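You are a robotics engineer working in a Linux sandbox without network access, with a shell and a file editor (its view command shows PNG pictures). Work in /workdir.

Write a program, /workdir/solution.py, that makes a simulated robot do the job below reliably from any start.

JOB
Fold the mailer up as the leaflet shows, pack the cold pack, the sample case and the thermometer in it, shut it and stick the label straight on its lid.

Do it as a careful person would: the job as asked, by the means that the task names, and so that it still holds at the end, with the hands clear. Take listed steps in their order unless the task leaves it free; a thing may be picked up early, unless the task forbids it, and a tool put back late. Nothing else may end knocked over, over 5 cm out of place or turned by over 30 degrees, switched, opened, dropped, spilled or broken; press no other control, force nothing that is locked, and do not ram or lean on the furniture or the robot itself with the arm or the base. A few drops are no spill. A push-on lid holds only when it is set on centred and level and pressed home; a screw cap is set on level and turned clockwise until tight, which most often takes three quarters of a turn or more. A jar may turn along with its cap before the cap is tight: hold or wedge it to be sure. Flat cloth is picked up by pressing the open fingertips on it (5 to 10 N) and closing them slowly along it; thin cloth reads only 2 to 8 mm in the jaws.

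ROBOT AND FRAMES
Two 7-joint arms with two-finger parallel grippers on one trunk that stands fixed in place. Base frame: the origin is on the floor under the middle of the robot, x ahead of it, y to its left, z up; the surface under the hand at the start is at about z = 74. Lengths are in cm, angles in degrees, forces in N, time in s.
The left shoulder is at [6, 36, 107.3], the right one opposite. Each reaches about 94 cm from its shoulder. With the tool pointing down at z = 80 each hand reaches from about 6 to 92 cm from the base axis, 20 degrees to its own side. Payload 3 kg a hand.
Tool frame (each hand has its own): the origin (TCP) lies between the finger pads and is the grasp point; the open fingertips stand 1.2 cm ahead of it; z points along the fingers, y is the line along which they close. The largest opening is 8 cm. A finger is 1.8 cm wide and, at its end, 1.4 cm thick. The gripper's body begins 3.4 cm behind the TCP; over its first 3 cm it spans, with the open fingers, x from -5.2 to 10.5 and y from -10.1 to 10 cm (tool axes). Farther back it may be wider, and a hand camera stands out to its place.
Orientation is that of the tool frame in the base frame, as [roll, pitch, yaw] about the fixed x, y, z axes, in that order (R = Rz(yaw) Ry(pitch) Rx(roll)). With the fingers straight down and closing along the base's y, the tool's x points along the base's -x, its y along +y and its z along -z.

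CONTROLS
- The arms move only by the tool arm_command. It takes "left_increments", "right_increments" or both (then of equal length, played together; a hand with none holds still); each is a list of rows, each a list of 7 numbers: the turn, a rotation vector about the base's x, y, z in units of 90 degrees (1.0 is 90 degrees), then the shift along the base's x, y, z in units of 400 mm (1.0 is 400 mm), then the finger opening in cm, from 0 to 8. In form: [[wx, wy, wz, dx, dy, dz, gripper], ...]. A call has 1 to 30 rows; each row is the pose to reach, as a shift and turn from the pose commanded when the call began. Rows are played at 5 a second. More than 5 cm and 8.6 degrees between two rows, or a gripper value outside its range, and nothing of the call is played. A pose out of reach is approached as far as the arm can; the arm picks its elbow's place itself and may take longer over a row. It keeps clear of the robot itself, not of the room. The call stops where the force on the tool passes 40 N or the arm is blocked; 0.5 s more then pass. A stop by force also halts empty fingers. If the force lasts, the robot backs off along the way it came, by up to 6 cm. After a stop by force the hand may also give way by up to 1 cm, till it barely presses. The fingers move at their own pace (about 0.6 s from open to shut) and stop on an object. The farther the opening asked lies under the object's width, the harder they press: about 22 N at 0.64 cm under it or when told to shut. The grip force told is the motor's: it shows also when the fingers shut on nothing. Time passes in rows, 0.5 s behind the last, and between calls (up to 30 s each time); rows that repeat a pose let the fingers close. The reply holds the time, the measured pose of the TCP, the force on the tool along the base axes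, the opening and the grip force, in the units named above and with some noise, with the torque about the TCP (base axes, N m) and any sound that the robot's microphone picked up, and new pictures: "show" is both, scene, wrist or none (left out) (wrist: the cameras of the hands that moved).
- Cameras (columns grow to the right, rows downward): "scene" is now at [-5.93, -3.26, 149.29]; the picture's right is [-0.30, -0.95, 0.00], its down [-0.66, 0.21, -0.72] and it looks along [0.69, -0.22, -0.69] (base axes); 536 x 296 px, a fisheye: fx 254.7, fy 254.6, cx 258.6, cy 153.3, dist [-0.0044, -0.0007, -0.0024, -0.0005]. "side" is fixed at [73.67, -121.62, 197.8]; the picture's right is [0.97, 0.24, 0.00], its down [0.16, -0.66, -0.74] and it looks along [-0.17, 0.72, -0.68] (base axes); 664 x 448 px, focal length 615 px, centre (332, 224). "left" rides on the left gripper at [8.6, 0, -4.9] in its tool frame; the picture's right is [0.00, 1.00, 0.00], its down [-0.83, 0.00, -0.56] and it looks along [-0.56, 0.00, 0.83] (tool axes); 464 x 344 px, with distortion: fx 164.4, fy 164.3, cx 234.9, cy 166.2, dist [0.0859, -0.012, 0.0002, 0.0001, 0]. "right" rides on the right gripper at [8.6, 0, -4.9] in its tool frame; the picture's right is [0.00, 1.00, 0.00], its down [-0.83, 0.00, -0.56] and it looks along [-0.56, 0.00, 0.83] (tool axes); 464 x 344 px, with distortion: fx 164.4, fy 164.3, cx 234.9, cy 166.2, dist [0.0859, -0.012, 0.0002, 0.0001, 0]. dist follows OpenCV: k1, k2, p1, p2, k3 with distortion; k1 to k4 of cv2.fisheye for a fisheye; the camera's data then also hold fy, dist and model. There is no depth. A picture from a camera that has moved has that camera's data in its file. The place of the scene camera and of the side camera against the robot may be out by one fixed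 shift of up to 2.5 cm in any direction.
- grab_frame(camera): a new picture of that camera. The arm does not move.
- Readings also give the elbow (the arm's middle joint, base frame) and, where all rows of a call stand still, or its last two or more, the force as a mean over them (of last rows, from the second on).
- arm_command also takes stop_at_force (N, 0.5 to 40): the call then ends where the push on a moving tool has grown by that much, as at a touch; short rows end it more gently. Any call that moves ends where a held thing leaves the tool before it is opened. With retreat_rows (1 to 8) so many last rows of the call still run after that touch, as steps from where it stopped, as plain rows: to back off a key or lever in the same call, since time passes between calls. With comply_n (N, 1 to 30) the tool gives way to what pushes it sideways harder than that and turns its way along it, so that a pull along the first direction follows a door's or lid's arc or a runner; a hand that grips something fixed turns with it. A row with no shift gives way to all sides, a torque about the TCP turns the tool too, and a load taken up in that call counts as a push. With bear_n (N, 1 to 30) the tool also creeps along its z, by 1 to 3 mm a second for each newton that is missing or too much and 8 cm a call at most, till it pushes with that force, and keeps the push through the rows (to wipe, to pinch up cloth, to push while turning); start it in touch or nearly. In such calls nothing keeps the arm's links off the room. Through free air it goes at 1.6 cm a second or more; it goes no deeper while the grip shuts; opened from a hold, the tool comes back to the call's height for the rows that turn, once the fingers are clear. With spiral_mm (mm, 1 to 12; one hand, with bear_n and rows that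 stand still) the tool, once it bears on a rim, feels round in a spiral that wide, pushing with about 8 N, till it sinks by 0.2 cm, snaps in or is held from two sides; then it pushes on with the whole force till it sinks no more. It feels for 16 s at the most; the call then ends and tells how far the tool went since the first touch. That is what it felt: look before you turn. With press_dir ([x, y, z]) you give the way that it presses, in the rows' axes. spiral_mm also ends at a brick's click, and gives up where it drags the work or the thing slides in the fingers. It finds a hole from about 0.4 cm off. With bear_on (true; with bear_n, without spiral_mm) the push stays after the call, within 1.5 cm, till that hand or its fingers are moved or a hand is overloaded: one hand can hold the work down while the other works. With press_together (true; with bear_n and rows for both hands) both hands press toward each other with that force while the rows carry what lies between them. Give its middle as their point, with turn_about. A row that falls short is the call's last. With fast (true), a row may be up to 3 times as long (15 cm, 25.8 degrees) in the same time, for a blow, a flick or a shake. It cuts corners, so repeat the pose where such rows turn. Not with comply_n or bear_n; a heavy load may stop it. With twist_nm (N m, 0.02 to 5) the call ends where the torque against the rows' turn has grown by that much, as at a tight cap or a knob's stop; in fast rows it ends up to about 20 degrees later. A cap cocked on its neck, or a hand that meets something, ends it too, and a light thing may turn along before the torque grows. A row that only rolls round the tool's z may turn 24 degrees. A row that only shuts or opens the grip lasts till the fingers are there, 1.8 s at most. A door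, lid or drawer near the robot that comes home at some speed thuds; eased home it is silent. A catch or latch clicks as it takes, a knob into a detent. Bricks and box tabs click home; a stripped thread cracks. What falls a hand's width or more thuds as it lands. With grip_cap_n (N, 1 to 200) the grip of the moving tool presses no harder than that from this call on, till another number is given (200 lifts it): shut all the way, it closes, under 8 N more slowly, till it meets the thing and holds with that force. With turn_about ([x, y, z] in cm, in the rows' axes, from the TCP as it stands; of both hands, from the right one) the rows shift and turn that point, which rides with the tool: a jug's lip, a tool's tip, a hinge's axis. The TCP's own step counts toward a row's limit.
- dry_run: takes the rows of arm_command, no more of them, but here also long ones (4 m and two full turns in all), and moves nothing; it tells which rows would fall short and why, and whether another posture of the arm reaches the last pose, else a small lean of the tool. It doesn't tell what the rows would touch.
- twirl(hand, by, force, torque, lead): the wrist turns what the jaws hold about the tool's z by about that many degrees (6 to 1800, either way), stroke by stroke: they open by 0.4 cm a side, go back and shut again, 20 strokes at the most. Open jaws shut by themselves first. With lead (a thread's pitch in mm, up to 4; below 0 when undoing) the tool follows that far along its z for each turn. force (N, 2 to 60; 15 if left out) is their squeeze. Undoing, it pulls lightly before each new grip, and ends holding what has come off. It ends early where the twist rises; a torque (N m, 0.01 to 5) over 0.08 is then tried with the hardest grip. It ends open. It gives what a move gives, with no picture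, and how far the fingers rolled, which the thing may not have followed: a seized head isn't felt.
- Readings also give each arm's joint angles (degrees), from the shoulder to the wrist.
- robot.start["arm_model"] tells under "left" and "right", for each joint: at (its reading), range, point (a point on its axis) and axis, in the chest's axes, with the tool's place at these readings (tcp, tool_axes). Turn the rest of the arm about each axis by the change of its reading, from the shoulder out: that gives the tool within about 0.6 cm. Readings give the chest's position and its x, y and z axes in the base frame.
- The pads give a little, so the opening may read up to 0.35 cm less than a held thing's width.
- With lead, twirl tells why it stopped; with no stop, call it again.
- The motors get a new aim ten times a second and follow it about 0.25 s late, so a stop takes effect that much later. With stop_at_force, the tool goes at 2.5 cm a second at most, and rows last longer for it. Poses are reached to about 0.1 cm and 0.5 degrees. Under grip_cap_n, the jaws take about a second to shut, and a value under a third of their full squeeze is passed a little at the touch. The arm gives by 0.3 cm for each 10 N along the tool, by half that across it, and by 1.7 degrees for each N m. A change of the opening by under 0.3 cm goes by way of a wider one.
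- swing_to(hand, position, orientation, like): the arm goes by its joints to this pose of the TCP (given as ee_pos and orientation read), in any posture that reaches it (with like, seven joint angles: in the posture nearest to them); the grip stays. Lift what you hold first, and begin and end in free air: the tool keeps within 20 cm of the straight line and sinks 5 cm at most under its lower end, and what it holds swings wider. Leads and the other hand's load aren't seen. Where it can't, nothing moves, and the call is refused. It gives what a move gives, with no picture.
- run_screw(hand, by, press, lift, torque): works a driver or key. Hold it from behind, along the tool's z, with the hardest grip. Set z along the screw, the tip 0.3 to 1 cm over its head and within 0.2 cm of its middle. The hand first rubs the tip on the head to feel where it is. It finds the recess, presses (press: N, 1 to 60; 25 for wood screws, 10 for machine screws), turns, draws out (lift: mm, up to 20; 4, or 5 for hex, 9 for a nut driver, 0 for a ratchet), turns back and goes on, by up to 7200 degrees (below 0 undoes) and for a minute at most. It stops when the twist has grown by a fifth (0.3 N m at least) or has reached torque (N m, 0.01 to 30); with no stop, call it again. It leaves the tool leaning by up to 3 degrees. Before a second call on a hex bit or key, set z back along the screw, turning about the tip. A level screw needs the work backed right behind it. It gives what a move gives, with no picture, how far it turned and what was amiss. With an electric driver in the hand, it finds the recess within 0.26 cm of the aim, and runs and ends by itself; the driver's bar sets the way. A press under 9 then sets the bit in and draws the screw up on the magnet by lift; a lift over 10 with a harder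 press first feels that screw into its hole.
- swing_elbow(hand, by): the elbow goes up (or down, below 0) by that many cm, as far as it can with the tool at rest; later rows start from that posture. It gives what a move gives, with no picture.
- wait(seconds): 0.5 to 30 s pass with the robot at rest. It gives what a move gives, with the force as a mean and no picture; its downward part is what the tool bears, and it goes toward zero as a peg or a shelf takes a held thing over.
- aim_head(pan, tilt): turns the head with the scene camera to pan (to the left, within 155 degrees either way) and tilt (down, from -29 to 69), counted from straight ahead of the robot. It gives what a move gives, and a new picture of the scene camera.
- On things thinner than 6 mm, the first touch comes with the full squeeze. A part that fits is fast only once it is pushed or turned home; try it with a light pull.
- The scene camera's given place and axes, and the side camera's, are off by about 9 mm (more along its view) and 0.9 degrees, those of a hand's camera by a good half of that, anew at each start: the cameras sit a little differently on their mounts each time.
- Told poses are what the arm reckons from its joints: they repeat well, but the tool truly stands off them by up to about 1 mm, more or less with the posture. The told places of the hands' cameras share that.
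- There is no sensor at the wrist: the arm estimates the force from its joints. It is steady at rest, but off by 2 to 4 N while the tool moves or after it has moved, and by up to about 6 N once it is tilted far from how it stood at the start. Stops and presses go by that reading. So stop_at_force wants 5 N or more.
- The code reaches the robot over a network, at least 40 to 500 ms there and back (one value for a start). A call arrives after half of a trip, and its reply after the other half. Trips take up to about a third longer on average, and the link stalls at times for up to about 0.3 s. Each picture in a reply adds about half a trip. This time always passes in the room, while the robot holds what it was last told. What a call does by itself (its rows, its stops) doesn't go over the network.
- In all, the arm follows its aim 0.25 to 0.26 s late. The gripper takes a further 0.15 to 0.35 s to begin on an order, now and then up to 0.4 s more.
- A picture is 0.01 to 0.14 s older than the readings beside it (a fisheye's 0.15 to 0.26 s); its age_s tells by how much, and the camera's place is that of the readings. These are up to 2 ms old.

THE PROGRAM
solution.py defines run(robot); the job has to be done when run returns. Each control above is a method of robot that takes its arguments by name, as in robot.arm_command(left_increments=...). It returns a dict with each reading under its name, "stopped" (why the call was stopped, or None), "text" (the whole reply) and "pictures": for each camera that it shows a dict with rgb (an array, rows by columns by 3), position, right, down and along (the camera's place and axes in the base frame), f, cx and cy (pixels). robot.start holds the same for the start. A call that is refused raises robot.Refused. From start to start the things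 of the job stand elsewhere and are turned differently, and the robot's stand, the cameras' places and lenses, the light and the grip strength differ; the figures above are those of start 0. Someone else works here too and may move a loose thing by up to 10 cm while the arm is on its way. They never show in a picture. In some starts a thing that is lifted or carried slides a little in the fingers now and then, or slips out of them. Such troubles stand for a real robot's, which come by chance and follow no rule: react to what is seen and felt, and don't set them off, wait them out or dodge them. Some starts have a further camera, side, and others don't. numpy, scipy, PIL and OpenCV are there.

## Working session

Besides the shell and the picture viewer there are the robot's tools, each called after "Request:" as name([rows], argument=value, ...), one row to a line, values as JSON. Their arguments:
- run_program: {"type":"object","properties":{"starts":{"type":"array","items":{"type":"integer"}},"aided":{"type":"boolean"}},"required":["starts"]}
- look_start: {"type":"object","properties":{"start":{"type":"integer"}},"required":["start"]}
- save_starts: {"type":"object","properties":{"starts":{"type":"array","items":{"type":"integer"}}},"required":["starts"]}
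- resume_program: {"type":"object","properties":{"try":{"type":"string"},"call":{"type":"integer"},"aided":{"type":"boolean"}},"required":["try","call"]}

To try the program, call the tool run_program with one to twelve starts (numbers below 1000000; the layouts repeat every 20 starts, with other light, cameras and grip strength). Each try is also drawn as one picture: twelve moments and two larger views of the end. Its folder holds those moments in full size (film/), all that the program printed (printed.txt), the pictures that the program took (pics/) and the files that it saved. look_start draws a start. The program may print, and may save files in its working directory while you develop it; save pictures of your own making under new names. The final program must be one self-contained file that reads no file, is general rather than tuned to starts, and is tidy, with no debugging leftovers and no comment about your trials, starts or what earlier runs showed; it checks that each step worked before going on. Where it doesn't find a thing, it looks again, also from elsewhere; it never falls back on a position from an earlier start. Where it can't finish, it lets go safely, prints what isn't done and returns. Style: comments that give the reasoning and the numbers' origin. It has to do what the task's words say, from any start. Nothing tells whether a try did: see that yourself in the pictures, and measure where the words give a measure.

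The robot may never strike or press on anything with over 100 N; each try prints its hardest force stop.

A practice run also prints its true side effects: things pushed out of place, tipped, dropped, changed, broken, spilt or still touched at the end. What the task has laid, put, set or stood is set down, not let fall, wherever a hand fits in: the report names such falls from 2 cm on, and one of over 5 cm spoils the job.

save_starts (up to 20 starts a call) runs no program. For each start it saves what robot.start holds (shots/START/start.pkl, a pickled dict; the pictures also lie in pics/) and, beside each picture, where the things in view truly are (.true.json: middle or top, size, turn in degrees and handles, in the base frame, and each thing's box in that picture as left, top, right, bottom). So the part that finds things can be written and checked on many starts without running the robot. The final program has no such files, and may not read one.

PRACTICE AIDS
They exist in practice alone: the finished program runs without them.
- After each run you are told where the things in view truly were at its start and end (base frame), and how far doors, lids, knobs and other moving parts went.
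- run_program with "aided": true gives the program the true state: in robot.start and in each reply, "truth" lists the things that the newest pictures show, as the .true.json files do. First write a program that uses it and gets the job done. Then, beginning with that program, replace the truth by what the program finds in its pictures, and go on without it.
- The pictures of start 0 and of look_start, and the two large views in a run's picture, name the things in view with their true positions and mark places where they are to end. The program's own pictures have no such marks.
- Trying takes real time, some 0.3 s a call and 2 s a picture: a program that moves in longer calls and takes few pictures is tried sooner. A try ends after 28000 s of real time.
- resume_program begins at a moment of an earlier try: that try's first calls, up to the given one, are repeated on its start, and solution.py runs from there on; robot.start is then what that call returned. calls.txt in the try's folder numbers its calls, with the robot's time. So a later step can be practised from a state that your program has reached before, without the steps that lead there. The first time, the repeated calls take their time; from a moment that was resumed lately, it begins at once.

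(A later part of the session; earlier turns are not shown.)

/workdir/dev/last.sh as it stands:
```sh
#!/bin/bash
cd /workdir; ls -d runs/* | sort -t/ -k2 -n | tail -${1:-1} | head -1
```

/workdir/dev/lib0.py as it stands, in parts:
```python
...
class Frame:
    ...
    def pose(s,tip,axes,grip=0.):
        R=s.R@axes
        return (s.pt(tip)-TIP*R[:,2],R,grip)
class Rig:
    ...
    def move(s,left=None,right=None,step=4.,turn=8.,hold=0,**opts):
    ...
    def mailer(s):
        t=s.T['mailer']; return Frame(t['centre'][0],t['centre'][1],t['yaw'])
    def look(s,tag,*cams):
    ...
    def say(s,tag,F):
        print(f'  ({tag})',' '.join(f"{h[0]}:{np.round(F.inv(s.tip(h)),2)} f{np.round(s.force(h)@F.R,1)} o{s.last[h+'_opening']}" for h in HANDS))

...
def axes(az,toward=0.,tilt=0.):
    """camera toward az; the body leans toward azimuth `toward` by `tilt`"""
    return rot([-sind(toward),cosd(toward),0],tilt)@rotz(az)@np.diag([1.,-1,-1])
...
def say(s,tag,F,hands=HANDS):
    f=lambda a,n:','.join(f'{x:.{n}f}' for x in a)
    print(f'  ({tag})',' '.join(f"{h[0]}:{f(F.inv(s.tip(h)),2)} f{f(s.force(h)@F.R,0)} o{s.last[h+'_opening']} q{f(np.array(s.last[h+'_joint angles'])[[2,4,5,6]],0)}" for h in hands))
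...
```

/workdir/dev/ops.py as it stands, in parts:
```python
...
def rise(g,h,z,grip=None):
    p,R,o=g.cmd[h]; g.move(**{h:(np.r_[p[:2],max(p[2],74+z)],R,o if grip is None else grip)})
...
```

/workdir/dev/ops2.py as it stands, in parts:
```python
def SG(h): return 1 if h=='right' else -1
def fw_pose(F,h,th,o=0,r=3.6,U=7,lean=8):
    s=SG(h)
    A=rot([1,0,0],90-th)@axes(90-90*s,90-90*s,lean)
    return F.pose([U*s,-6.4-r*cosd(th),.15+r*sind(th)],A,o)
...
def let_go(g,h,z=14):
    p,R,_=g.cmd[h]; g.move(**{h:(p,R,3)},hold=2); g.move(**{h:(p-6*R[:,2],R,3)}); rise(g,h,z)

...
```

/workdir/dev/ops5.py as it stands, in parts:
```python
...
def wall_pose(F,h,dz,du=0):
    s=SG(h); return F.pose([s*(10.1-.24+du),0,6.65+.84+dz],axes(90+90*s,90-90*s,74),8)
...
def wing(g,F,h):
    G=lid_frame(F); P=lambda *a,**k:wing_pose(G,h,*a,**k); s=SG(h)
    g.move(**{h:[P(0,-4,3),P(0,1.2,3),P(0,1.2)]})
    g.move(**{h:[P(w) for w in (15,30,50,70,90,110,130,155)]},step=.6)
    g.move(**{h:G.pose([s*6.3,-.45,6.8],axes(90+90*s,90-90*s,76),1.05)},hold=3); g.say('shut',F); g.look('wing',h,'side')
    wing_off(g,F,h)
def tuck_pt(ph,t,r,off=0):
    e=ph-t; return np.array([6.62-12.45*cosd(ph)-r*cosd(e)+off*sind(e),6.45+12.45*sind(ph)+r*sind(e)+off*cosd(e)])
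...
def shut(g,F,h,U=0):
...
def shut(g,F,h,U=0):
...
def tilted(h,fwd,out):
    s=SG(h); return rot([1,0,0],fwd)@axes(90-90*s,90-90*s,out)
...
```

```bash
cd /workdir/dev; cat ops3.py ops4.py ops5.py e18.py; cat mk.sh lg.sh
```

```text
def go(g,h,pose,**k):
    for i in range(3):
        g.move(**{h:pose},**k)
        if 'left the tool' not in str(g.last['stopped']): break
def ear_up_pose(F,h,f,t,back=0,out_=0,dz=0):
    s=SG(h); m=lambda a:a if s>0 else 180-a; I=lambda *y:np.interp(t,[40,90,130,170],y)
    A=axes(m(I(-52,-62,-80,-102)),m(I(-45,-50,-65,-78)),I(23,23,24,24)) if f>0 else axes(m(I(-70,-75,-85,-85)),m(I(-20,-10,20,50)),I(14,12,10,12))
    n=np.array([-s*sind(t),-f*cosd(t),0]); d=np.array([s*cosd(t),-f*sind(t),0])
    pts=np.array([(x,y,-z) for x in(-.875,.875) for y in(-.7,.7) for z in(0,1.7)])@A.T
    return F.pose(np.array([(10+out_)*s,6.4*f+(.15 if f>0 else 0),3.75+dz])+d*4.6-n*((pts@n).max()+.15+back)-A[:,1]*s*4.7,A,8)
def ear_up(g,F,h,f,peak=171):
    P=lambda *a:ear_up_pose(F,h,f,*a)
    g.move(**{h:[P(55,.5,4,4),P(55,.5)]})
    g.move(**{h:[P(t) for t in np.linspace(60,peak,12)]},step=1); g.say('ear',F); g.look('peak',h,'side')
    g.move(**{h:[P(t) for t in np.linspace(peak-10,75,7)]+[P(75,0,3,2)]}); g.look('rest',h,'side')
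def take_fw(g,F,h,th=90):
    g.swing(h,fw_pose(F,h,90,r=15,U=14) if 0 else F.pose([10*SG(h),-9,14],fw_pose(Frame(0,0,0),h,90)[1]))
    g.move(**{h:[fw_pose(F,h,th,4,9),fw_pose(F,h,th,4)]}); g.move(**{h:fw_pose(F,h,th,0)},hold=3); g.say('pinch',F)
def slide(g,F,h,G,th=90):
    g.move(**{h:[fw_pose(F,h,th,r=4),fw_pose(G,h,th,r=4),fw_pose(G,h,th,r=3.55)]},step=.8,turn=3); g.look('slid',h)
def roll(g,F,h):
    P=lambda *a,**k:side_pose(F,h,*a,**k); s=SG(h)
    g.move(**{h:P(40,45,25,4,4.8,dx=2)},hold=2)
    for st in [(45,65,30,4,4.8),(55,90,35,4,4.4),(75,120,35,4,4.4),(88,145,35,4,4.4)]+[(90,b,l,roll_w(b,l,r),r) for b,l,r in((165,35,4.4),(180,35,4.4),(200,28,4.4),(215,12,5),(225,4,5.5),(238,0,5.7))]:
        go(g,h,P(*st),step=.6,turn=3); g.say(st[1],F); g.look('roll',h,'side')
    z=F.inv(g.tip(h))[2]
    for w,u in ((2.3,9.3),(0,9.5)):
        go(g,h,F.pose([u*s,0,z],axes(-90),w),hold=3); g.say(w,F); g.look('close',h,'side')
    for lean in (4,8,4,0):
        w=g.last[h+'_opening']
        go(g,h,F.pose([(10.45-w/2)*s,0,z+.1],axes(-90,90-90*s,lean),0),turn=1,hold=1); g.say(lean,F); g.look('lean',h,'side')
    p,R,_=g.cmd[h]
    g.move(**{h:(p,R,2.5)},hold=3); rise(g,h,11); g.look('free',h,'side')
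def pack(g,F,name,u,lean,depth=1.0):
    t=g.T[name]; w,l,hh=t['size']; c=t['centre']; h='left'
    az=(t['yaw']+90-60)%180+60
    W=Frame(c[0],c[1],0); A=axes(az); o=min(8,w+2)
    g.swing(h,W.pose([0,0,12],A)); g.move(left=[W.pose([0,0,4],A,o),W.pose([0,0,hh-depth],A,o)],step=2)
    g.move(left=W.pose([0,0,hh-depth],A,0),hold=3); g.say('grip',W,[h])
    g.move(left=W.pose([0,0,10],A,0),hold=3); g.say('lift',W,[h])
    A=axes(-90,180,lean); z=2.3 if not lean else .5+(hh-depth)*cosd(lean)+w/2*sind(abs(lean))
    v=F.inv(W.o)[1]; g.move(left=[F.pose([-29,v,10],F.R.T@axes(az)),F.pose([-29,-2,10],A),F.pose([u,-1,10],A),F.pose([u,.4,9],A),F.pose([u,.4,z+1],A)],step=2); g.move(left=F.pose([u,.4,z],A),step=.3); g.say('in',F,[h]); g.look('in',h)
    g.move(left=F.pose([u,.4,z],A,w+.5),hold=3); g.say('open',F,[h]); rise(g,h,12); g.look('out',h,'side'); print(g.T[name])
def lid_frame(F,b=88,l=0):
    G=Frame(0,0,F.yaw); G.o=F.pt([0,6.4+6.3*cosd(b),.15+6.3*sind(b)]); G.R=F.R@rot([1,0,0],b+l-90); return G
def wing_pose(G,h,w,back=0,out_=0,o=None,lean=76):
    s=SG(h); A=axes(90+90*s,90-90*s,lean)
    b=4.5 if w<=90 else 3.1
    ku=9.17+b*cosd(w)+.15*sind(w); kv=-b*sind(w)+.15*cosd(w)
    pad=kv+(1.4 if w<=90 else 0)+back-np.interp(w,[0,15,90],[0,1.1,0])
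    if o is None: o=4 if w<=90 else .5-pad
    return G.pose([s*(ku+.2+out_),pad+o/2,6.8],A,o)
def wing(g,F,h):
    G=lid_frame(F); P=lambda *a,**k:wing_pose(G,h,*a,**k); s=SG(h)
    swing2(g,h,P(0,1.5,5))
    g.move(**{h:[P(0,1.5,3),P(0,1.2)]}); g.say('at',F); g.look('wing',h,'side')
    for w in (15,30,50,70,90,110,130,155):
        g.move(**{h:P(w)},step=.6); g.say(w,F); g.look('wing',h,'side')
    A=axes(90+90*s,90-90*s,76)
    g.move(**{h:G.pose([s*6.3,-.2,6.8],A,0)},hold=3); g.say('shut',F); g.look('wing',h,'side')
def wing_off(g,F,h):
    G=lid_frame(F); P=lambda *a,**k:wing_pose(G,h,*a,**k)
    g.move(**{h:[P(155),P(130),P(110),P(91),P(90,0,2)]},step=.6); g.look('rest',h,'side')
def swing2(s,h,pose,like=None):
    p,R,g=pose
    s.last=s.robot.swing_to(hand=h,position=[float(x) for x in p],orientation=[float(x) for x in Rot.from_matrix(R).as_euler('xyz',degrees=True)],like=like or [7,24,4,128,92,71,29])
    s.cmd[h]=(p,R,s.cmd[h][2])
    if s.last['stopped']: print('  SWING stopped',s.last['stopped']); s.sync(h)

def tuck_fold(g,F,h,peak=112):
    G=lid_frame(F); s=SG(h); A=axes(90+90*s,90-90*s,76)
    pts=np.array([(x,y,-z) for x in(-.875,.875) for y in(-1.4,1.4) for z in(0,1.9)])@A.T
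    def P(t,back=0,out_=0):
        d=np.array([0,-sind(t),cosd(t)]); n=np.array([0,-cosd(t),-sind(t)])
        return G.pose(np.array([s*(6.6+out_),0,12.45])+4.1*d-n*((pts@n).max()+.15+back),A,0)
    g.move(**{h:[P(0,1,5),P(0,1)]})
    for t in (20,45,70,90,peak):
        g.move(**{h:[P(t-12),P(t)]},step=.7); g.say(t,F); g.look('tuck',h,'side')
    g.move(**{h:[P(t) for t in (95,80,65,50)]+[P(50,2,4)]}); g.look('rest',h,'side')
def wall_hold(g,F,h):
    s=SG(h); A=axes(90+90*s,90-90*s,74)
    P=lambda dz,du=0:F.pose([s*(10.1-.24+du),0,6.65+.84+dz],A,8)
    g.move(**{h:[P(4,3),P(.6)]},hold=1); g.move(**{h:P(-.35)},step=.1); g.say('hold',F)
def shut(g,F,h):
    A=axes(-90); r=3.7
    def P(ph,t,back=0):
        e=ph-t; c=np.array([6.62-12.45*cosd(ph),6.45+12.45*sind(ph)])
        d=np.array([-cosd(e),sind(e)]); n=np.array([sind(e),cosd(e)])
        c=c+d*(r if e<=0 else r+1.75)+n*(.15+back)+[-.875 if e<=0 else .875,0]
        return F.pose([0,*c],A)
    g.swing(h,F.pose([12,-2,28],A)); g.move(**{h:[F.pose([0,2,26],A),P(92,55,.5)]})
    for st in [(90,70),(88,88),(82,100),(72,108),(60,110),(48,110),(36,110),(27,110),(22,108),(19,104)]:
        g.move(**{h:P(*st)},step=.6); g.say(st,F); g.look('shut',h,'side')
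    g.move(**{h:[P(19,104,1),F.pose([0,-8,14],A)]}); g.look('let',h,'side')
    Q=lambda ph:F.pose([0,6.62-11.6*cosd(ph)+.875,6.6+11.6*sind(ph)],A)
    g.move(**{h:Q(32)})
    for ph in (20,10,4,0,-1):
        g.move(**{h:Q(ph)},step=.4); g.say(ph,F); g.look('press',h,'side')
    rise(g,h,14); g.look('done',h,'side')
def elbow(g,h):
    e=g.last[h+'_elbow']; q=g.last[h+'_joint angles']
    if abs(q[2])>15:
        g.last=g.robot.swing_elbow(hand=h,by=10); print('  elbow',h,e,q[2],'->',g.last[h+'_elbow'],g.last[h+'_joint angles'][2],g.last['stopped'])
def pack(g,name,u,lean,depth=1.0):
    g.look('item','side','left'); F=g.mailer()
    t=g.T[name]; w,l,hh=t['size']; c=t['centre']; h='left'
    az=(t['yaw']+90-60)%180+60
    W=Frame(c[0],c[1],0); A=axes(az); o=min(8,w+2)
    g.move(left=[F.pose([-27,-3,12],axes(-90)),W.pose([0,0,12],A)]); g.look('over','side'); g.move(left=[W.pose([0,0,4],A,o),W.pose([0,0,hh-depth],A,o)],step=2)
    g.move(left=W.pose([0,0,hh-depth],A,0),hold=3); g.look('grip','side')
    g.move(left=W.pose([0,0,10],A,0)); g.look('lift','side')
    A=axes(-90,180,lean); z=2.3 if not lean else .5+(hh-depth)*cosd(lean)+w/2*sind(abs(lean))
    g.move(left=F.pose([-29,-2,10],A)); g.look('via','side'); F=g.mailer()
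    g.move(left=F.pose([-17,-2,10],A)); g.look('near','side'); F=g.mailer()
    g.move(left=F.pose([u,-1,10],A)); g.look('hover','side','left','right'); F=g.mailer()
    g.move(left=[F.pose([u,.4,9],A),F.pose([u,.4,z+1],A)],step=2); g.move(left=F.pose([u,.4,z],A),step=.3); g.say('in',F,[h])
    g.move(left=F.pose([u,.4,z],A,w+.45),hold=3); g.say('open',F,[h]); p,R,o=g.cmd[h]; g.move(left=(p-9*R[:,2],R,o)); g.look('out',h,'side'); print(g.T[name])
def wall_pose(F,h,dz,du=0):
    s=SG(h); return F.pose([s*(10.1-.24+du),0,6.65+.84+dz],axes(90+90*s,90-90*s,74),8)
def wall_hold(g,F,h):
    g.move(**{h:[wall_pose(F,h,4,4),wall_pose(F,h,.6)]},hold=1); g.move(**{h:wall_pose(F,h,-.5)},step=.1); g.say('hold',F)
def wing(g,F,h):
    G=lid_frame(F); P=lambda *a,**k:wing_pose(G,h,*a,**k); s=SG(h)
    g.move(**{h:[P(0,-4,3),P(0,1.2,3),P(0,1.2)]})
    g.move(**{h:[P(w) for w in (15,30,50,70,90,110,130,155)]},step=.6)
    g.move(**{h:G.pose([s*6.3,-.45,6.8],axes(90+90*s,90-90*s,76),1.05)},hold=3); g.say('shut',F); g.look('wing',h,'side')
    wing_off(g,F,h)
def tuck_pt(ph,t,r,off=0):
    e=ph-t; return np.array([6.62-12.45*cosd(ph)-r*cosd(e)+off*sind(e),6.45+12.45*sind(ph)+r*sind(e)+off*cosd(e)])
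def tuck_fold(g,F,h,U=0):
    s=SG(h); P=lambda ph,t,o=0,r=1.7:F.pose([U,*tuck_pt(ph,t,r)],axes(90-90*s,-90,90-ph+t),o)
    g.move(**{h:[F.pose([s*18,5,28],axes(90+90*s,90-90*s,40)),F.pose([s*12,5,28],axes(-90)),P(92,0,4,9)]}); elbow(g,h)
    g.move(**{h:P(92,0,4)}); g.move(**{h:P(92,0)},hold=3); g.say('pinch',F)
    for st in ((88,15),(92,35),(97,55),(102,68)):
        g.move(**{h:P(*st)},turn=4); g.say(st,F); g.look('tuck',h,'side')
    g.move(**{h:P(92,35)},turn=5); g.move(**{h:P(92,35,3)},hold=2); g.move(**{h:P(92,35,3,7.5)}); g.look('rest',h,'side')
def shut(g,F,h,U=0):
    s=SG(h)
    def P(ph,t,back=0,r=3.9):
        e=ph-t; lean=np.interp(e,[-80,-10,10,60],[14,12,25,30]); A=axes(90-90*s,-90,lean)
        return F.pose([U,*(tuck_pt(ph,t,r,.15+back)-np.array([cosd(lean),sind(lean)])*(1.4 if e<=lean else -1.4))],A)
    g.move(**{h:[P(92,34,2,7),P(92,34,.6,4.8)]},hold=1)
    for st in [(90,50,0,4.8),(88,62,0,5.2),(86,80,0,3.6),(82,95),(72,104),(60,107),(48,108),(36,108),(27,108),(22,107),(19,104)]:
        g.move(**{h:P(*st)},step=.6,turn=4); g.say(st,F); g.look('shut',h,'side')
    g.move(**{h:[P(19,104,1),F.pose([0,-8,14],axes(90-90*s))]}); g.look('let',h,'side')
    A=axes(90-90*s); Q=lambda ph:F.pose([0,6.62-11.8*cosd(ph)+1.4,6.6+11.8*sind(ph)],A)
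    g.move(**{h:Q(34)})
    for ph in (20,10,4,0,-1):
        g.move(**{h:Q(ph)},step=.4); g.say(ph,F); g.look('press',h,'side')
    rise(g,h,14); g.look('done',h,'side')
def pack(g,name,u,lean,depth=1.0):
  for k in range(3):
    g.look('item','side','left'); F=g.mailer()
    t=g.T[name]; w,l,hh=t['size']; c=t['centre']; h='left'
    az=(t['yaw']+90-60)%180+60
    W=Frame(c[0],c[1],0); A=axes(az); o=min(8,w+2)
    if not k: g.move(left=[F.pose([-27,-3,12],axes(-90)),W.pose([0,0,12],A)])
    g.move(left=[W.pose([0,0,4],A,o),W.pose([0,0,hh-depth],A,o)],step=2)
    g.move(left=W.pose([0,0,hh-depth],A,0),hold=3); g.say('grip',W,[h]); print(g.last['left_grip_force'])
    g.move(left=W.pose([0,0,10],A,0),step=1.5); g.say('lift',W,[h])
    if g.last['left_opening']<1: continue
    A=axes(-90,180,lean); z=2.3 if not lean else .5+(hh-depth)*cosd(lean)+w/2*sind(abs(lean))
    g.move(left=F.pose([-29,-2,10],A)); g.look('via','side'); F=g.mailer()
    g.move(left=F.pose([-17,-2,10],A)); g.look('near','side'); F=g.mailer()
    g.move(left=F.pose([u,-1,10],A)); g.look('hover','side','left','right'); F=g.mailer()
    g.move(left=[F.pose([u,.4,9],A),F.pose([u,.4,z+1],A)],step=2); g.move(left=F.pose([u,.4,z],A),step=.3); g.say('in',F,[h])
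    g.move(left=F.pose([u,.4,z],A,w+.45),hold=3); p,R,o=g.cmd[h]; g.move(left=(p-9*R[:,2],R,o)); g.look('out',h,'side'); print(g.T[name]['centre'],g.T[name]['yaw']); break
def stop_pose(F,dv=0,dz=0,du=0): return F.pose([du,6.7+.875+dv,3.5+dz],axes(90,90,12),8)
def shut(g,F,h,U=0):
    s=SG(h); o=OTHER[h]
    def P(ph,t,back=0,r=3.9):
        e=ph-t; lean=np.interp(e,[-80,-10,10,60],[14,12,25,30]); A=axes(90-90*s,-90,lean)
        return F.pose([U,*(tuck_pt(ph,t,r,.15+back)-np.array([cosd(lean),sind(lean)])*(1.4 if e<=lean else -1.4))],A)
    g.move(**{h:[P(92,34,2,7),P(92,34,.6,4.8)]},hold=1)
    for st in [(90,50,0,4.8),(88,62,0,3.2),(86,80,0,3.6),(82,95),(72,106),(62,110),(48,112),(36,112),(27,112),(22,109),(19,105)]:
        g.move(**{h:P(*st)},step=.6,turn=4); g.say(st,F); g.look('shut',h,'side')
        if st[0]==62:
            g.move(**{o:[stop_pose(F,4,6,-26*s),stop_pose(F,4,2),stop_pose(F,2)]}); g.move(**{o:stop_pose(F,.1)},step=.5); g.say('stop',F); g.look('stop',o,'side')
    g.move(**{h:[P(19,104,1),F.pose([0,-8,14],axes(90-90*s,-90,10))]}); g.look('let',h,'side')
    A=axes(90-90*s,-90,10); Q=lambda ph:F.pose([0,6.62-11.8*cosd(ph)+1.4,6.85+11.8*sind(ph)],A)
    g.move(**{o:[stop_pose(F,3,1),stop_pose(F,4,8,-26*s)]})
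    g.move(**{h:Q(34)})
    for ph in (20,10,4,0,-1):
        g.move(**{h:Q(ph)},step=.4); g.say(ph,F); g.look('press',h,'side')
    rise(g,h,14); g.look('done',h,'side')
def tilted(h,fwd,out):
    s=SG(h); return rot([1,0,0],fwd)@axes(90-90*s,90-90*s,out)
def tuck_fold(g,F,h,U=0):
    s=SG(h); P=lambda ph,t,o=0,r=1.7:F.pose([U,*tuck_pt(ph,t,r)],tilted(h,90-ph+t,0),o)
    g.move(**{h:[F.pose([s*18,5,28],axes(90+90*s,90-90*s,40)),F.pose([s*12,5,28],axes(-90)),P(92,0,6,9)]})
    g.move(**{h:P(92,0,6)}); g.move(**{h:P(92,0)},hold=3); g.say('pinch',F,[h])
    for st in ((84,12),(81,32),(81,50),(91,23)):
        g.move(**{h:P(*st)},turn=4); g.say(st,F,[h]); g.look('tuck',h,'side')
    g.move(**{h:P(91,23,3)},hold=2); g.move(**{h:P(91,23,3,7.5)}); g.look('rest',h,'side')
def stop_pose(F,h,dv=0,dz=0,du=0): return F.pose([du*SG(h),6.7+.875+dv,3+dz],rot([1,0,0],-12)@axes(90,90-90*SG(h),22),8)
def shut(g,F,h,U=0):
    s=SG(h); o=OTHER[h]
    def P(ph,t,back=0,r=4.0):
        e=ph-t; lean=np.interp(e,[-80,-20],[14,0]); out=np.interp(e,[-45,-10],[20,0]); A=tilted(h,lean,out)
        c=tuck_pt(ph,t,r,.15+back)-1.4*E(lean) if e<=0 else tuck_pt(ph,t,5.85,.15)+[5.85-r-1.4,back]
        return F.pose([U,c[0],c[1]+.875*sind(out)],A)
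    g.move(**{h:P(91,23,.8)},hold=2)
    for st in [(90,35),(89,50),(88,68),(86,86),(82,97),(72,106),(62,110),(48,112),(36,112),(27,112),(22,109),(19,105)]:
        g.move(**{h:P(*st)},step=.6,turn=4); g.say(st,F); g.look('shut',h,'side')
        if st[0]==62:
            g.move(**{o:[stop_pose(F,o,4,7,20),stop_pose(F,o,4,2),stop_pose(F,o,2)]}); g.move(**{o:stop_pose(F,o,.1)},step=.5); g.say('stop',F); g.look('stop',o,'side')
    A=tilted(h,10,15)
    g.move(**{h:[P(19,104,1),F.pose([0,-8,14],A)]}); g.look('let',h,'side')
    Q=lambda ph:F.pose([0,6.62-11.8*cosd(ph)+1.4,6.6+low(A)+11.8*sind(ph)],A)
    g.move(**{o:[stop_pose(F,o,3,1),stop_pose(F,o,4,9,20)]})
    g.move(**{h:Q(34)})
    for ph in (20,10,4,0,-1):
        g.move(**{h:Q(ph)},step=.4); g.say(ph,F,[h]); g.look('press',h,'side')
    rise(g,h,14); g.look('done',h,'side')
def take_fw(g,F,h,th=90,U=7,lean=8):
    P=lambda *a:fw_pose(F,h,th,*a,U=U,lean=lean)
    g.move(**{h:[F.pose([24*SG(h),-6,16],axes(-90)),F.pose([14*SG(h),-12,11],tilted(h,0,lean),4),F.pose([U*SG(h),-11,9],tilted(h,0,lean),4),P(4,8),P(4,3.6)]}); g.move(**{h:P(0,3.6)},hold=3); g.say('pinch',F)
def run(robot):
    g=Rig(robot); g.look('start','right','scene','left'); F=g.mailer()
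    g.move(right=wall_pose(F,'right',8,10))
    take_fw(g,F,'left'); wing(g,F,'right')
    let_go(g,'left'); g.move(left=[F.pose([-22,-6,16],axes(-90)),wall_pose(F,'left',8,10)])
    take_fw(g,F,'right',U=4,lean=0); wing(g,F,'left')
    let_go(g,'right',10); g.move(right=[F.pose([4,-12,10],axes(0)),F.pose([26,-8,16],axes(0)),F.pose([27,4,16],axes(60))]); g.look('free','side')
    F=g.mailer(); tuck_fold(g,F,'left')
    shut(g,g.mailer(),'left')
    g.look('end','side','left','right')
#!/bin/bash
cd /workdir/dev; cat "$@" > ../solution.py
#!/bin/bash
# log of last run without the side-wall angles
cd /workdir; sed -E 's/ [LR](BE|FE|IW|OW|WT)=[-0-9.]+//g' $(dev/last.sh $1)/log.txt | cut -c1-250
```

View /workdir/runs/040_start14/film.png

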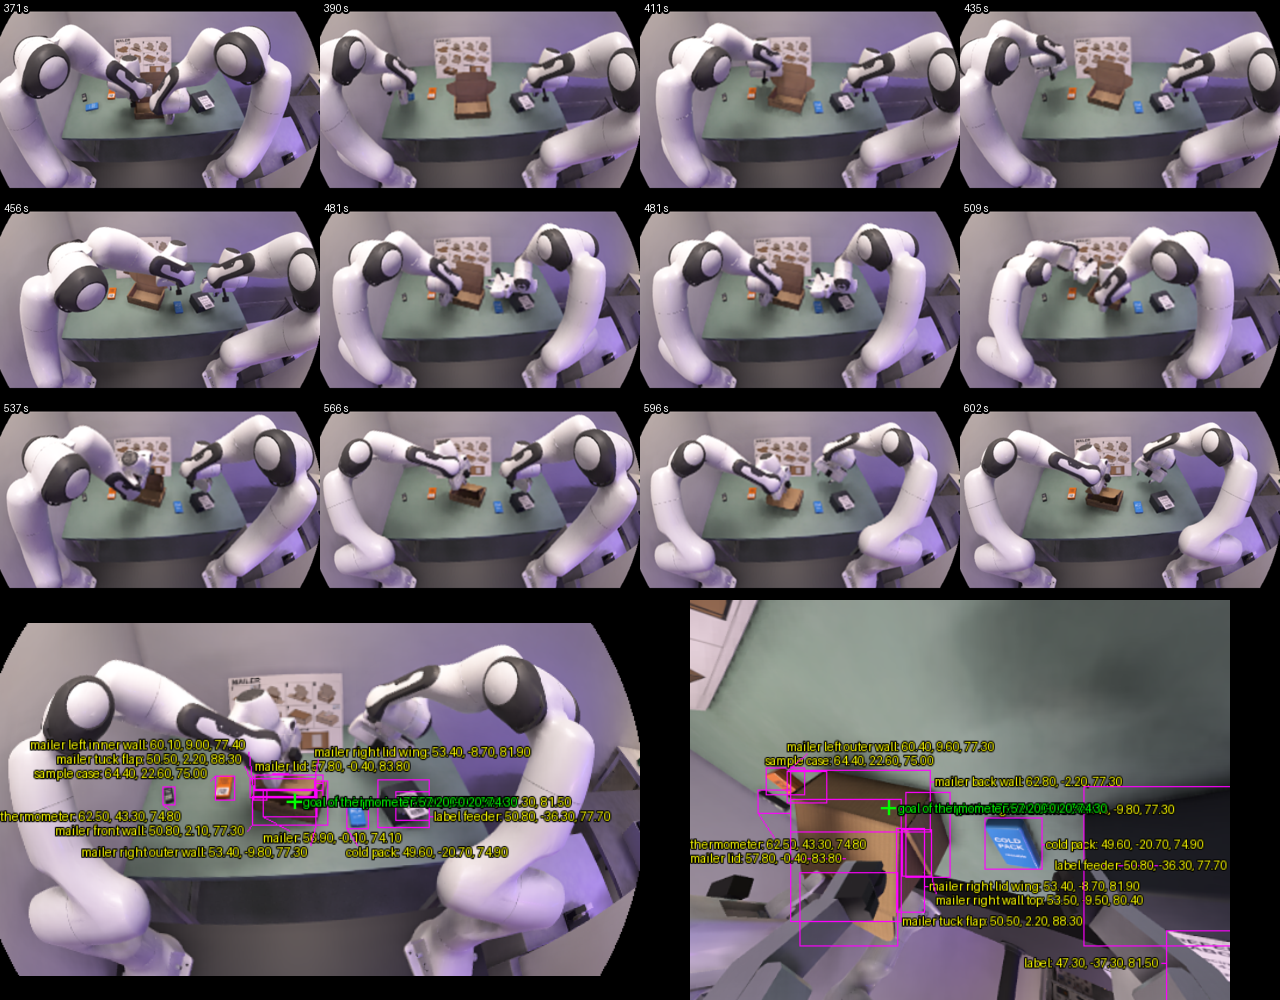

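```bash
cd /workdir; dev/lg.sh | head -90; cat dev/e17.py; cat dev/model.py; cat dev/cam.py; ls pics
```

```text
[start] t=455.2 M [58.2, -1.0, 74.1] -113.0 0 BW=85.2 FW=89.3 LLW=-1.3 L=-0.6 RLW=-1.0
  (pinch) l:-6.98,-6.38,3.77 f-2,-1,0 o0.26 q5,12,26,-96 r:19.89,0.04,15.47 f-5,-3,-1 o7.95 q-12,108,69,20
  (shut) l:-7.06,-6.40,3.79 f-6,0,2 o0.26 q5,13,26,-96 r:6.42,6.46,13.25 f-0,-3,-1 o1.06 q-6,118,64,27
[wing] t=477.7 M [58.4, -0.9, 74.3] -112.0 1 FW=89.3 L=0.8 RLW=164.2
[rest] t=481.3 M [58.2, -1.0, 74.2] -113.0 0 BW=88.9 FW=89.3 L=-1.5 RLW=89.2
  (pinch) l:-19.87,0.04,15.51 f-2,2,2 o7.99 q-9,67,99,40 r:4.00,-6.40,3.76 f-0,-1,1 o0.26 q-1,0,26,-30
  (shut) l:-6.39,6.42,13.29 f-8,1,1 o1.06 q-2,73,90,47 r:4.05,-6.42,3.76 f4,-2,1 o0.26 q-1,1,26,-30
[wing] t=510.6 M [58.2, -1.2, 74.2] -114.0 0 FW=89.5 LLW=165.3 L=1.2
[rest] t=514.2 M [58.2, -1.1, 74.2] -113.0 0 BW=89.0 FW=89.5 LLW=90.6 L=-1.5 RLW=89.1
[free] t=522.5 M [58.2, -1.1, 74.1] -113.0 0 BW=89.0 FW=89.5 LLW=90.6 L=-1.4 RLW=89.1
  (pinch) l:0.00,7.11,20.59 f-3,2,-0 o0.26 q3,-2,64,-78
  ((84, 12)) l:-0.02,4.76,20.45 f-1,1,-0 o0.26 q1,-8,30,-72
[tuck] t=534.5 M [58.6, -1.2, 74.2] -113.0 0 BW=89.0 FW=89.5 LLW=90.6 L=8.6 RLW=89.1 TF=9.2
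  ((81, 32)) l:0.06,3.57,20.07 f-1,1,1 o0.26 q-30,-26,-7,-49
[tuck] t=537.2 M [60.3, -2.0, 74.4] -113.0 2 BW=89.6 FW=89.5 LLW=90.5 L=16.7 RLW=89.1 TF=21.5
  ((81, 50)) l:-0.05,3.20,19.67 f-1,1,-2 o0.26 q29,-141,23,48
[tuck] t=541.7 M [64.0, -3.5, 75.2] -113.0 9 BW=90.4 FW=89.4 LLW=90.5 L=24.6 RLW=89.1 TF=23.6
  ((91, 23)) l:-0.08,6.20,20.45 f-1,0,-1 o0.26 q37,-42,31,-51
[tuck] t=545.0 M [61.1, -2.3, 74.2] -113.0 1 BW=90.6 FW=89.4 LLW=90.5 L=10.4 RLW=89.1 TF=10.0
[rest] t=548.6 M [61.1, -2.3, 74.1] -113.0 0 BW=90.6 LLW=90.5 L=10.3 RLW=89.1 TF=9.8
  ((90, 35)) l:0.02,3.84,23.81 f-2,2,1 o0.0 q41,-27,68,-65 r:26.92,0.81,15.99 f-0,-1,0 o0.0 q-17,1,34,-117
[shut] t=552.5 M [61.1, -2.3, 74.1] -113.0 0 BW=90.6 LLW=90.5 L=10.3 RLW=89.1 TF=9.8
  ((89, 50)) l:-0.04,2.40,22.71 f-1,1,0 o0.0 q42,-27,65,-64 r:26.92,0.81,15.98 f-0,-0,-0 o0.0 q-17,1,34,-117
[shut] t=554.5 M [60.9, -2.2, 74.2] -113.0 0 BW=90.6 FW=89.4 LLW=90.5 L=14.7 RLW=89.1 TF=9.8
  ((88, 68)) l:0.03,1.21,21.15 f-1,2,0 o0.0 q42,-27,62,-63 r:26.92,0.81,15.98 f0,-0,-0 o0.0 q-17,1,34,-117
[shut] t=556.7 M [60.8, -2.1, 74.1] -113.0 0 BW=90.6 FW=89.4 LLW=90.5 L=20.4 RLW=89.1 TF=9.9
  ((86, 86)) l:-0.01,0.31,19.13 f1,1,2 o0.0 q41,-28,59,-62 r:26.93,0.80,15.99 f0,-0,-0 o0.0 q-17,1,34,-117
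[shut] t=558.8 M [60.7, -2.1, 74.1] -113.0 0 BW=91.2 FW=89.4 LLW=90.5 L=26.4 RLW=89.1 TF=9.9
  ((82, 97)) l:-0.07,-0.39,17.99 f-1,2,1 o0.0 q42,-26,55,-64 r:26.93,0.80,15.99 f0,-0,0 o0.0 q-17,1,34,-117
[shut] t=560.8 M [60.7, -2.1, 74.1] -113.0 0 BW=91.2 FW=89.4 LLW=90.5 L=31.7 RLW=89.1 TF=9.9
  ((72, 106)) l:-0.02,-2.04,16.49 f-2,3,3 o0.0 q48,-20,42,-70 r:26.93,0.81,15.98 f-1,-1,0 o0.0 q-16,1,34,-117
[shut] t=563.0 M [60.5, -2.1, 74.1] -113.0 0 BW=91.2 FW=89.4 LLW=90.5 L=41.5 RLW=89.1 TF=9.9
  ((62, 110)) l:-0.01,-3.35,14.81 f-1,1,2 o0.0 q52,-18,32,-74 r:26.92,0.81,15.98 f-1,-1,1 o0.0 q-16,1,34,-117
[shut] t=565.2 M [60.4, -2.1, 74.1] -113.0 0 BW=91.2 FW=89.3 LLW=90.5 L=51.4 RLW=89.0 TF=9.9
  (stop) l:-0.01,-3.34,14.78 f-2,0,1 o0.0 q52,-18,32,-74 r:0.01,7.67,2.97 f-1,0,-0 o7.99 q25,11,30,-148
[stop] t=571.7 M [60.0, -1.9, 74.2] -113.0 0 BW=91.2 FW=89.3 LLW=90.5 L=50.3 RLW=89.0 TF=9.9
  ((48, 112)) l:-0.01,-4.91,12.35 f-1,1,2 o0.0 q50,-20,23,-74 r:0.01,7.66,2.98 f-2,0,-0 o7.99 q25,11,30,-148
[shut] t=574.1 M [60.1, -1.9, 74.2] -113.0 0 BW=91.2 FW=89.3 LLW=90.4 L=64.0 RLW=89.0 TF=9.9
  ((36, 112)) l:0.01,-5.95,10.00 f1,1,2 o0.0 q46,-23,16,-73 r:0.01,7.67,2.97 f-1,-0,-0 o7.99 q25,11,30,-148
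[shut] t=576.5 M [60.0, -1.9, 74.2] -113.0 1 BW=91.2 FW=89.3 LLW=90.4 L=76.0 RLW=89.0 TF=9.9
  ((27, 112)) l:-0.02,-6.34,8.12 f-1,0,0 o0.0 q43,-25,12,-72 r:0.00,7.66,2.98 f-1,-1,0 o7.99 q25,11,30,-148
[shut] t=578.7 M [59.9, -1.8, 74.2] -113.0 0 BW=91.2 FW=89.3 LLW=90.4 L=84.5 RLW=89.0 TF=9.9
  ((22, 109)) l:0.04,-6.59,7.35 f-1,-1,5 o0.0 q42,-25,11,-72 r:0.01,7.66,2.98 f-1,-1,0 o7.99 q25,11,30,-148
[shut] t=580.4 M [59.8, -1.8, 74.3] -113.0 1 BW=91.2 FW=89.2 LLW=90.4 L=87.9 RLW=89.0 TF=8.1
  ((19, 105)) l:0.04,-6.77,7.24 f-1,-0,17 o0.0 q41,-25,10,-72 r:0.02,7.65,2.99 f-1,-1,0 o7.99 q25,11,30,-148
[shut] t=582.2 M [59.8, -1.8, 74.5] -113.0 3 BW=91.2 FW=89.1 LLW=90.4 L=88.0 RLW=89.0 TF=5.1
[let] t=584.2 M [57.2, -0.4, 74.1] -110.0 0 BW=91.2 FW=89.1 LLW=90.4 L=56.8 RLW=89.0 TF=6.6
  (20) l:-0.01,-3.09,11.14 f-0,-1,2 o0.0 q43,-24,26,-69
[press] t=590.4 M [57.2, -0.3, 74.1] -110.0 0 BW=91.2 FW=89.1 LLW=90.4 L=61.3 RLW=89.0 TF=7.5
  (10) l:0.00,-3.58,9.13 f-2,1,0 o0.0 q41,-25,23,-68
[press] t=593.0 M [57.2, -0.3, 74.1] -110.0 0 BW=91.2 FW=89.0 LLW=90.4 L=71.8 RLW=89.0 TF=7.8
  (4) l:-0.01,-3.74,7.94 f-1,0,2 o0.0 q40,-26,22,-68
[press] t=595.2 M [57.3, -0.3, 74.1] -110.0 0 BW=91.2 FW=89.0 LLW=90.4 L=81.7 RLW=89.0 TF=7.8
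  (0) l:-0.01,-3.81,7.17 f0,0,4 o0.0 q39,-27,21,-68
[press] t=597.2 M [57.3, -0.3, 74.1] -110.0 0 BW=91.2 FW=89.0 LLW=90.4 L=87.9 RLW=89.0 TF=7.8
  (-1) l:-0.01,-3.79,7.08 f0,-0,7 o0.0 q38,-27,21,-68
[press] t=598.8 M [57.3, -0.3, 74.1] -110.0 0 BW=91.2 FW=89.0 LLW=90.4 L=87.9 RLW=89.0 TF=7.8
[done] t=600.8 M [56.9, -0.1, 74.1] -110.0 0 BW=91.2 FW=89.0 LLW=90.4 L=56.2 RLW=89.0 TF=7.8
[end] t=600.8 M [56.9, -0.1, 74.1] -110.0 0 BW=91.2 FW=89.0 LLW=90.4 L=56.2 RLW=89.0 TF=7.8
def take_fw(g,F,h,th=90):
    g.move(**{h:[F.pose([24*SG(h),-6,16],axes(-90)),fw_pose(F,h,th,4,12,U=12),fw_pose(F,h,th,4,9),fw_pose(F,h,th,4)]}); g.move(**{h:fw_pose(F,h,th,0)},hold=3); g.say('pinch',F)
def run(robot):
    g=Rig(robot); g.look('start','right','scene','left'); F=g.mailer()
    let_go(g,'right',14); g.move(right=F.pose([34,-6,18],axes(-90)))
    rise(g,'left',14)
    pack(g,'cold pack',4.6,11); pack(g,'sample case',-4.6,-11); pack(g,'thermometer',0.05,0,.8)
    F=g.mailer(); g.move(left=[F.pose([-22,-3,14],axes(-90)),wall_pose(F,'left',8,10)])
    take_fw(g,F,'right'); wing(g,F,'left')
    take_fw(g,F,'left'); let_go(g,'right'); g.move(right=[F.pose([22,-6,16],axes(-90)),wall_pose(F,'right',8,10)]); wing(g,F,'right')
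    F=g.mailer(); tuck_fold(g,F,'right',5); let_go(g,'left'); g.move(left=[F.pose([-26,-4,16],axes(180)),F.pose([-27,4,16],axes(120))])
    shut(g,g.mailer(),'right')
    g.look('end','side','left','right')
import numpy as np
from scipy.spatial import ConvexHull
from scipy.spatial.transform import Rotation as Rot
import cv2
def _rot(axis,deg):
    return Rot.from_rotvec(np.array(axis,float)*np.radians(deg)).as_matrix()
def mir(p): return [(-a,b) for a,b in p][::-1]
def rect(a,b,c,d): return [(a,c),(b,c),(b,d),(a,d)]
EAR=[(10,6.65),(16,6.65),(16,11),(13.7,12.2),(10,12.45)]
WING=[(9.17,13),(10.5,13.5),(12.3,15),(13.7,17),(14.5,19.3),(14.5,22.8),(9.17,24.6)]
PAN={'M':(None,None,None,rect(-10.3,10.3,-6.4,6.4)),
 'FW':('M',(0,-6.4),(-1,0,0),rect(-10,10,-12.55,-6.4)),
 'BW':('M',(0,6.4),(1,0,0),rect(-10,10,6.4,12.7)),
 'L':('BW',(0,12.7),(1,0,0),rect(-9.17,9.17,12.7,25.15)),
 'TF':('L',(0,25.15),(1,0,0),[(-8.8,25.15),(8.8,25.15),(8.6,29.8),(7.3,31),(-7.3,31),(-8.6,29.8)])}
for S,s in(('R',1),('L',-1)):
    m=(lambda p:p) if s>0 else mir
    ax=(0,-s,0)
    PAN[S+'FE']=('FW',(10*s,0),ax,m([(a,-b) for a,b in EAR]))
    PAN[S+'BE']=('BW',(10*s,0),ax,m(EAR))
    PAN[S+'OW']=('M',(10.3*s,0),ax,m(rect(10.3,16.63,-6.4,6.4)))
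    PAN[S+'WT']=(S+'OW',(16.63*s,0),ax,m(rect(16.63,17.3,-6.1,6.1)))
    PAN[S+'IW']=(S+'WT',(17.3*s,0),ax,m([(17.3,-6.1),(23.5,-5.75),(23.5,5.75),(17.3,6.1)]))
    PAN[S+'LW']=('L',(9.17*s,0),ax,m(WING))
def xf(name,ang):
    par,piv,ax,_=PAN[name]
    if par is None: return np.eye(3),np.zeros(3)
    R0,t0=xf(par,ang); p=np.array([*piv,.15]); R=_rot(ax,ang.get(name,0))
    return R0@R,t0+R0@(p-R@p)
def at(name,ang,p):
    R,t=xf(name,ang); return np.asarray(p,float)@R.T+t
def _samp(poly):
    P=np.array(poly,float); pts=[]
    for a,b in zip(P,np.roll(P,-1,0)):
        n=int(np.linalg.norm(b-a)/.25)+1; pts+=[a+(b-a)*k/n for k in range(n)]
    lo,hi=P.min(0),P.max(0)
    for x in np.arange(lo[0],hi[0],.4):
        for y in np.arange(lo[1],hi[1],.4):
            if cv2.pointPolygonTest(P.astype('f4'),(x,y),False)>0: pts.append((x,y))
    pts=np.array(pts); return np.c_[pts,np.full(len(pts),.15)]
SAMP={n:_samp(v[3]) for n,v in PAN.items()}
def loft(*secs): return np.array([(x,y,1.2-h) for x0,x1,y0,y1,h in secs for x in(x0,x1) for y in(y0,y1)])
_c=np.array([(a,b,c) for a in(-1.25,1.25) for b in(-2.1,2.1) for c in(-2.6,0)])
PARTS={'f+':loft((-.875,.875,0,1.4,0),(-.875,.875,0,1.4,1.8)),'u+':loft((-.875,.875,0,1.4,1.8),(-1.05,1.05,.6,2.6,3.6),(-1.05,1.05,.6,2.6,4.6)),
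 'body':loft((-1.9,1.9,-9.6,9.6,4.6),(-2.1,2.1,-10.1,10.1,5.6),(-3.15,3.15,-10.3,10.3,11.2),(-2.5,2.5,-10,10,13.8)),
 'box':loft((-5.2,-3,-1.8,1.8,6.2),(-5.2,-3,-1.8,1.8,10)),
 'cam':np.array([(x,y,1.2-h) for x,h in((11.3,8.6),(9.4,6.9),(7.6,8.6),(9.3,10.3)) for y in(-2.1,2.1)]),
 'stalk':loft((8.5,9.5,-.5,.5,8),(8.5,9.5,-.5,.5,9),(2.5,3,-.5,.5,10.6),(2.5,3,-.5,.5,11.6)),
 'wrist':np.array([(4.6*np.cos(a),4.6*np.sin(a),1.2-h) for a in np.arange(12)*np.pi/6 for h in(11.2,30)])}
PARTS['f-']=PARTS['f+']*[1,-1,1];PARTS['u-']=PARTS['u+']*[1,-1,1]
EQ={k:np.unique(np.round(ConvexHull(v).equations,5),axis=0) for k,v in PARTS.items()}
def _sh(k,g): return np.array([0,g/2*{'+':1,'-':-1}.get(k[-1],0),0])
def verts(pose):
    p,R,g=pose; return {k:(v+_sh(k,g))@R.T+p for k,v in PARTS.items()}
def clear(pose,ang,lim=.5):
    """pose=(tcp,R,grip) in mailer frame -> list of near contacts"""
    p,R,g=pose; out=[]
    for n in PAN:
        Q=(at(n,ang,SAMP[n])-p)@R
        for k,E in EQ.items():
            d=((Q-_sh(k,g))@E[:,:3].T+E[:,3]).max(1).min()-.15
            if d<lim: out.append((k,n,round(float(d),2)))
    for k,v in verts(pose).items():
        if v[:,2].min()<lim: out.append((k,'table',round(float(v[:,2].min()),2)))
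    return out
def fmt(o): return ' '.join(f'{a}/{b}:{c}' for a,b,c in o)
def draw(ang,poses=(),az=-60,el=30,size=(480,400),sc=9,ctr=(0,3,7)):
    a,e=np.radians([az,el]); d=np.array([np.cos(a)*np.cos(e),np.sin(a)*np.cos(e),np.sin(e)])
    r=np.array([-np.sin(a),np.cos(a),0]); up=np.cross(d,r)
    img=np.full((size[1],size[0],3),255,'u1'); Z=np.full(img.shape[:2],-1e9); Y,X=np.mgrid[:size[1],:size[0]]
    def face(P,col,edge):
        P=P-ctr; q=np.c_[size[0]/2+sc*P@r,size[1]/2-sc*P@up]; z=P@d
        n=np.cross(P[1]-P[0],P[2]-P[0]); n/=np.linalg.norm(n)+1e-9
        m=np.zeros(Z.shape,'u1'); cv2.fillPoly(m,[np.round(q).astype('i4')],1)
        if edge: cv2.polylines(m,[np.round(q).astype('i4')],True,2)
        c=np.linalg.lstsq(np.c_[q,np.ones(len(q))],z,rcond=None)[0]; zz=np.clip(c[0]*X+c[1]*Y+c[2],z.min(),z.max())
        ok=(m>0)&(zz>Z-.01); Z[ok]=zz[ok]; img[ok]=np.array(col)*(.6+.4*abs(n@[.3,-.5,.8])); img[ok&(m==2)]=0
    for n in PAN: face(at(n,ang,[(*p,.15) for p in PAN[n][3]]),(120,170,230),1)
    for ps in poses:
        for k,v in verts(ps).items():
            for s in ConvexHull(v).simplices: face(v[s],(90,90,90) if k in('box','cam','stalk','f+','f-') else (230,220,220),0)
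    return img
import numpy as np, json, cv2
from PIL import Image
def load(path):
    c=json.load(open(path[:-4]+'.json'))
    c={k:(np.array(v) if isinstance(v,list) else v) for k,v in c.items()}
    c['rgb']=np.array(Image.open(path).convert('RGB'))
    return c
def project(c,P):
    d=np.asarray(P,float)-c['position']
    X,Y,Z=d@c['right'],d@c['down'],d@c['along']
    ok=Z>1e-3
    Z=np.where(ok,Z,1e-3)
    x,y=X/Z,Y/Z
    m=c.get('model')
    if m=='fisheye':
        r=np.hypot(x,y)+1e-12;t=np.arctan(r);k=c['dist']
        s=t*(1+k[0]*t**2+k[1]*t**4+k[2]*t**6+k[3]*t**8)/r
        x,y=x*s,y*s
    elif m=='radial':
        k1,k2,p1,p2,k3=c['dist'];r2=x*x+y*y
        ok&=r2<4
        s=1+k1*r2+k2*r2**2+k3*r2**3
        x,y=x*s+2*p1*x*y+p2*(r2+2*x*x),y*s+p1*(r2+2*y*y)+2*p2*x*y
    u=c['f']*x+c['cx'];v=c.get('fy',c['f'])*y+c['cy']
    return np.where(ok,u,-1e4),np.where(ok,v,-1e4)
def ortho(c,org,yaw,xr,yr,z,res):
    xs=np.arange(xr[0],xr[1],res);ys=np.arange(yr[1],yr[0],-res)
    X,Y=np.meshgrid(xs,ys);a=np.radians(yaw)
    P=np.stack([org[0]+X*np.cos(a)-Y*np.sin(a),org[1]+X*np.sin(a)+Y*np.cos(a),X*0+z],-1)
    u,v=project(c,P)
    return cv2.remap(c['rgb'],u.astype('f4'),v.astype('f4'),cv2.INTER_CUBIC)
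all0.png
all1.png
lay.png
m.png
m2.png
s0.png
s1.png
s2.png
s3.png
s4.png
s5.png
s6.png
s7.png
s8.png
s9.png
```

```bash
cd /workdir/dev; cat > e19.py <<'EOF'
def take_fw(g,F,h,th=90,U=7,lean=8):
    P=lambda *a:fw_pose(F,h,th,*a,U=U,lean=lean)
    g.move(**{h:[F.pose([24*SG(h),-6,16],axes(-90)),F.pose([14*SG(h),-12,11],tilted(h,0,lean),4),F.pose([U*SG(h),-11,9],tilted(h,0,lean),4),P(4,8),P(4,3.6)]}); g.move(**{h:P(0,3.6)},hold=3); g.say('pinch',F)
def sw_pose(F,h,o,r=0): 
    A=axes(-90,-90,10); return F.pose(np.array([9.97*SG(h),-3.6,4.4])-r*A[:,2],A,o)
def take_side(g,F,h):
    g.move(**{h:[F.pose([22*SG(h),-7,14],axes(-90),4),sw_pose(F,h,4,6),sw_pose(F,h,3)]}); g.move(**{h:sw_pose(F,h,0)},hold=3); g.say('pinch',F)
def tuck_fold(g,F,h,U=0):
    s=SG(h); P=lambda ph,t,o=0,r=1.7:F.pose([U,*tuck_pt(ph,t,r)],tilted(h,90-ph+t,0),o)
    g.move(**{h:[F.pose([s*18,5,28],axes(90+90*s,90-90*s,40)),F.pose([s*12,5,28],axes(-90)),P(90,0,6,9)]})
    g.move(**{h:P(90,0,6)}); g.move(**{h:P(90,0)},hold=3); g.say('pinch',F)
    for st in ((92,15),(98,35),(105,55),(112,72)):
        g.move(**{h:P(*st)},turn=4); g.say(st,F); g.look('tuck',h,'side')
    g.move(**{h:P(95,35)},turn=5); g.move(**{h:P(95,35,3)},hold=2); g.move(**{h:P(95,35,3,7.5)}); g.look('rest',h,'side')
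def run(robot):
    g=Rig(robot); g.look('start','right','scene','left'); F=g.mailer()
    let_go(g,'right'); g.move(right=[F.pose([22,-6,16],axes(-90)),wall_pose(F,'right',8,10)]); rise(g,'left',14)
    take_side(g,F,'left'); wing(g,F,'right'); tuck_fold(g,F,'right',5)
    g.move(right=[F.pose([22,-2,27],axes(-45))])
    let_go(g,'left'); g.move(left=[F.pose([-22,-6,16],axes(-90)),wall_pose(F,'left',8,10)])
    take_side(g,F,'right'); wing(g,F,'left')
    let_go(g,'right',10); g.move(right=[F.pose([26,-8,16],axes(-45)),F.pose([27,4,16],axes(60))]); g.look('free','side')
    F=g.mailer(); s=-1
    g.move(left=[F.pose([s*18,5,28],axes(90+90*s,90-90*s,40)),F.pose([s*12,5,28],axes(-90)),F.pose([0,9,28],tilted('left',0,0))])
    shut(g,F,'left')
    g.look('end','side','left','right')
EOF
python3 - <<'EOF'
import re
s=open('/workdir/dev/ops5.py').read()
i=s.rfind("g.move(**{h:P(91,23,.8)},hold=2)")
s=s[:i]+s[i:].replace("P(91,23,.8)","P(95,33,1)").replace("[(90,35),(89,50),(88,68),(86,86)","[(95,38),(93,52),(90,68),(87,86)")
open('/workdir/dev/ops5.py','w').write(s)
EOF
./mk.sh lib0.py ops.py ops2.py ops3.py ops4.py ops5.py e19.py
```

```text
(no output)
```

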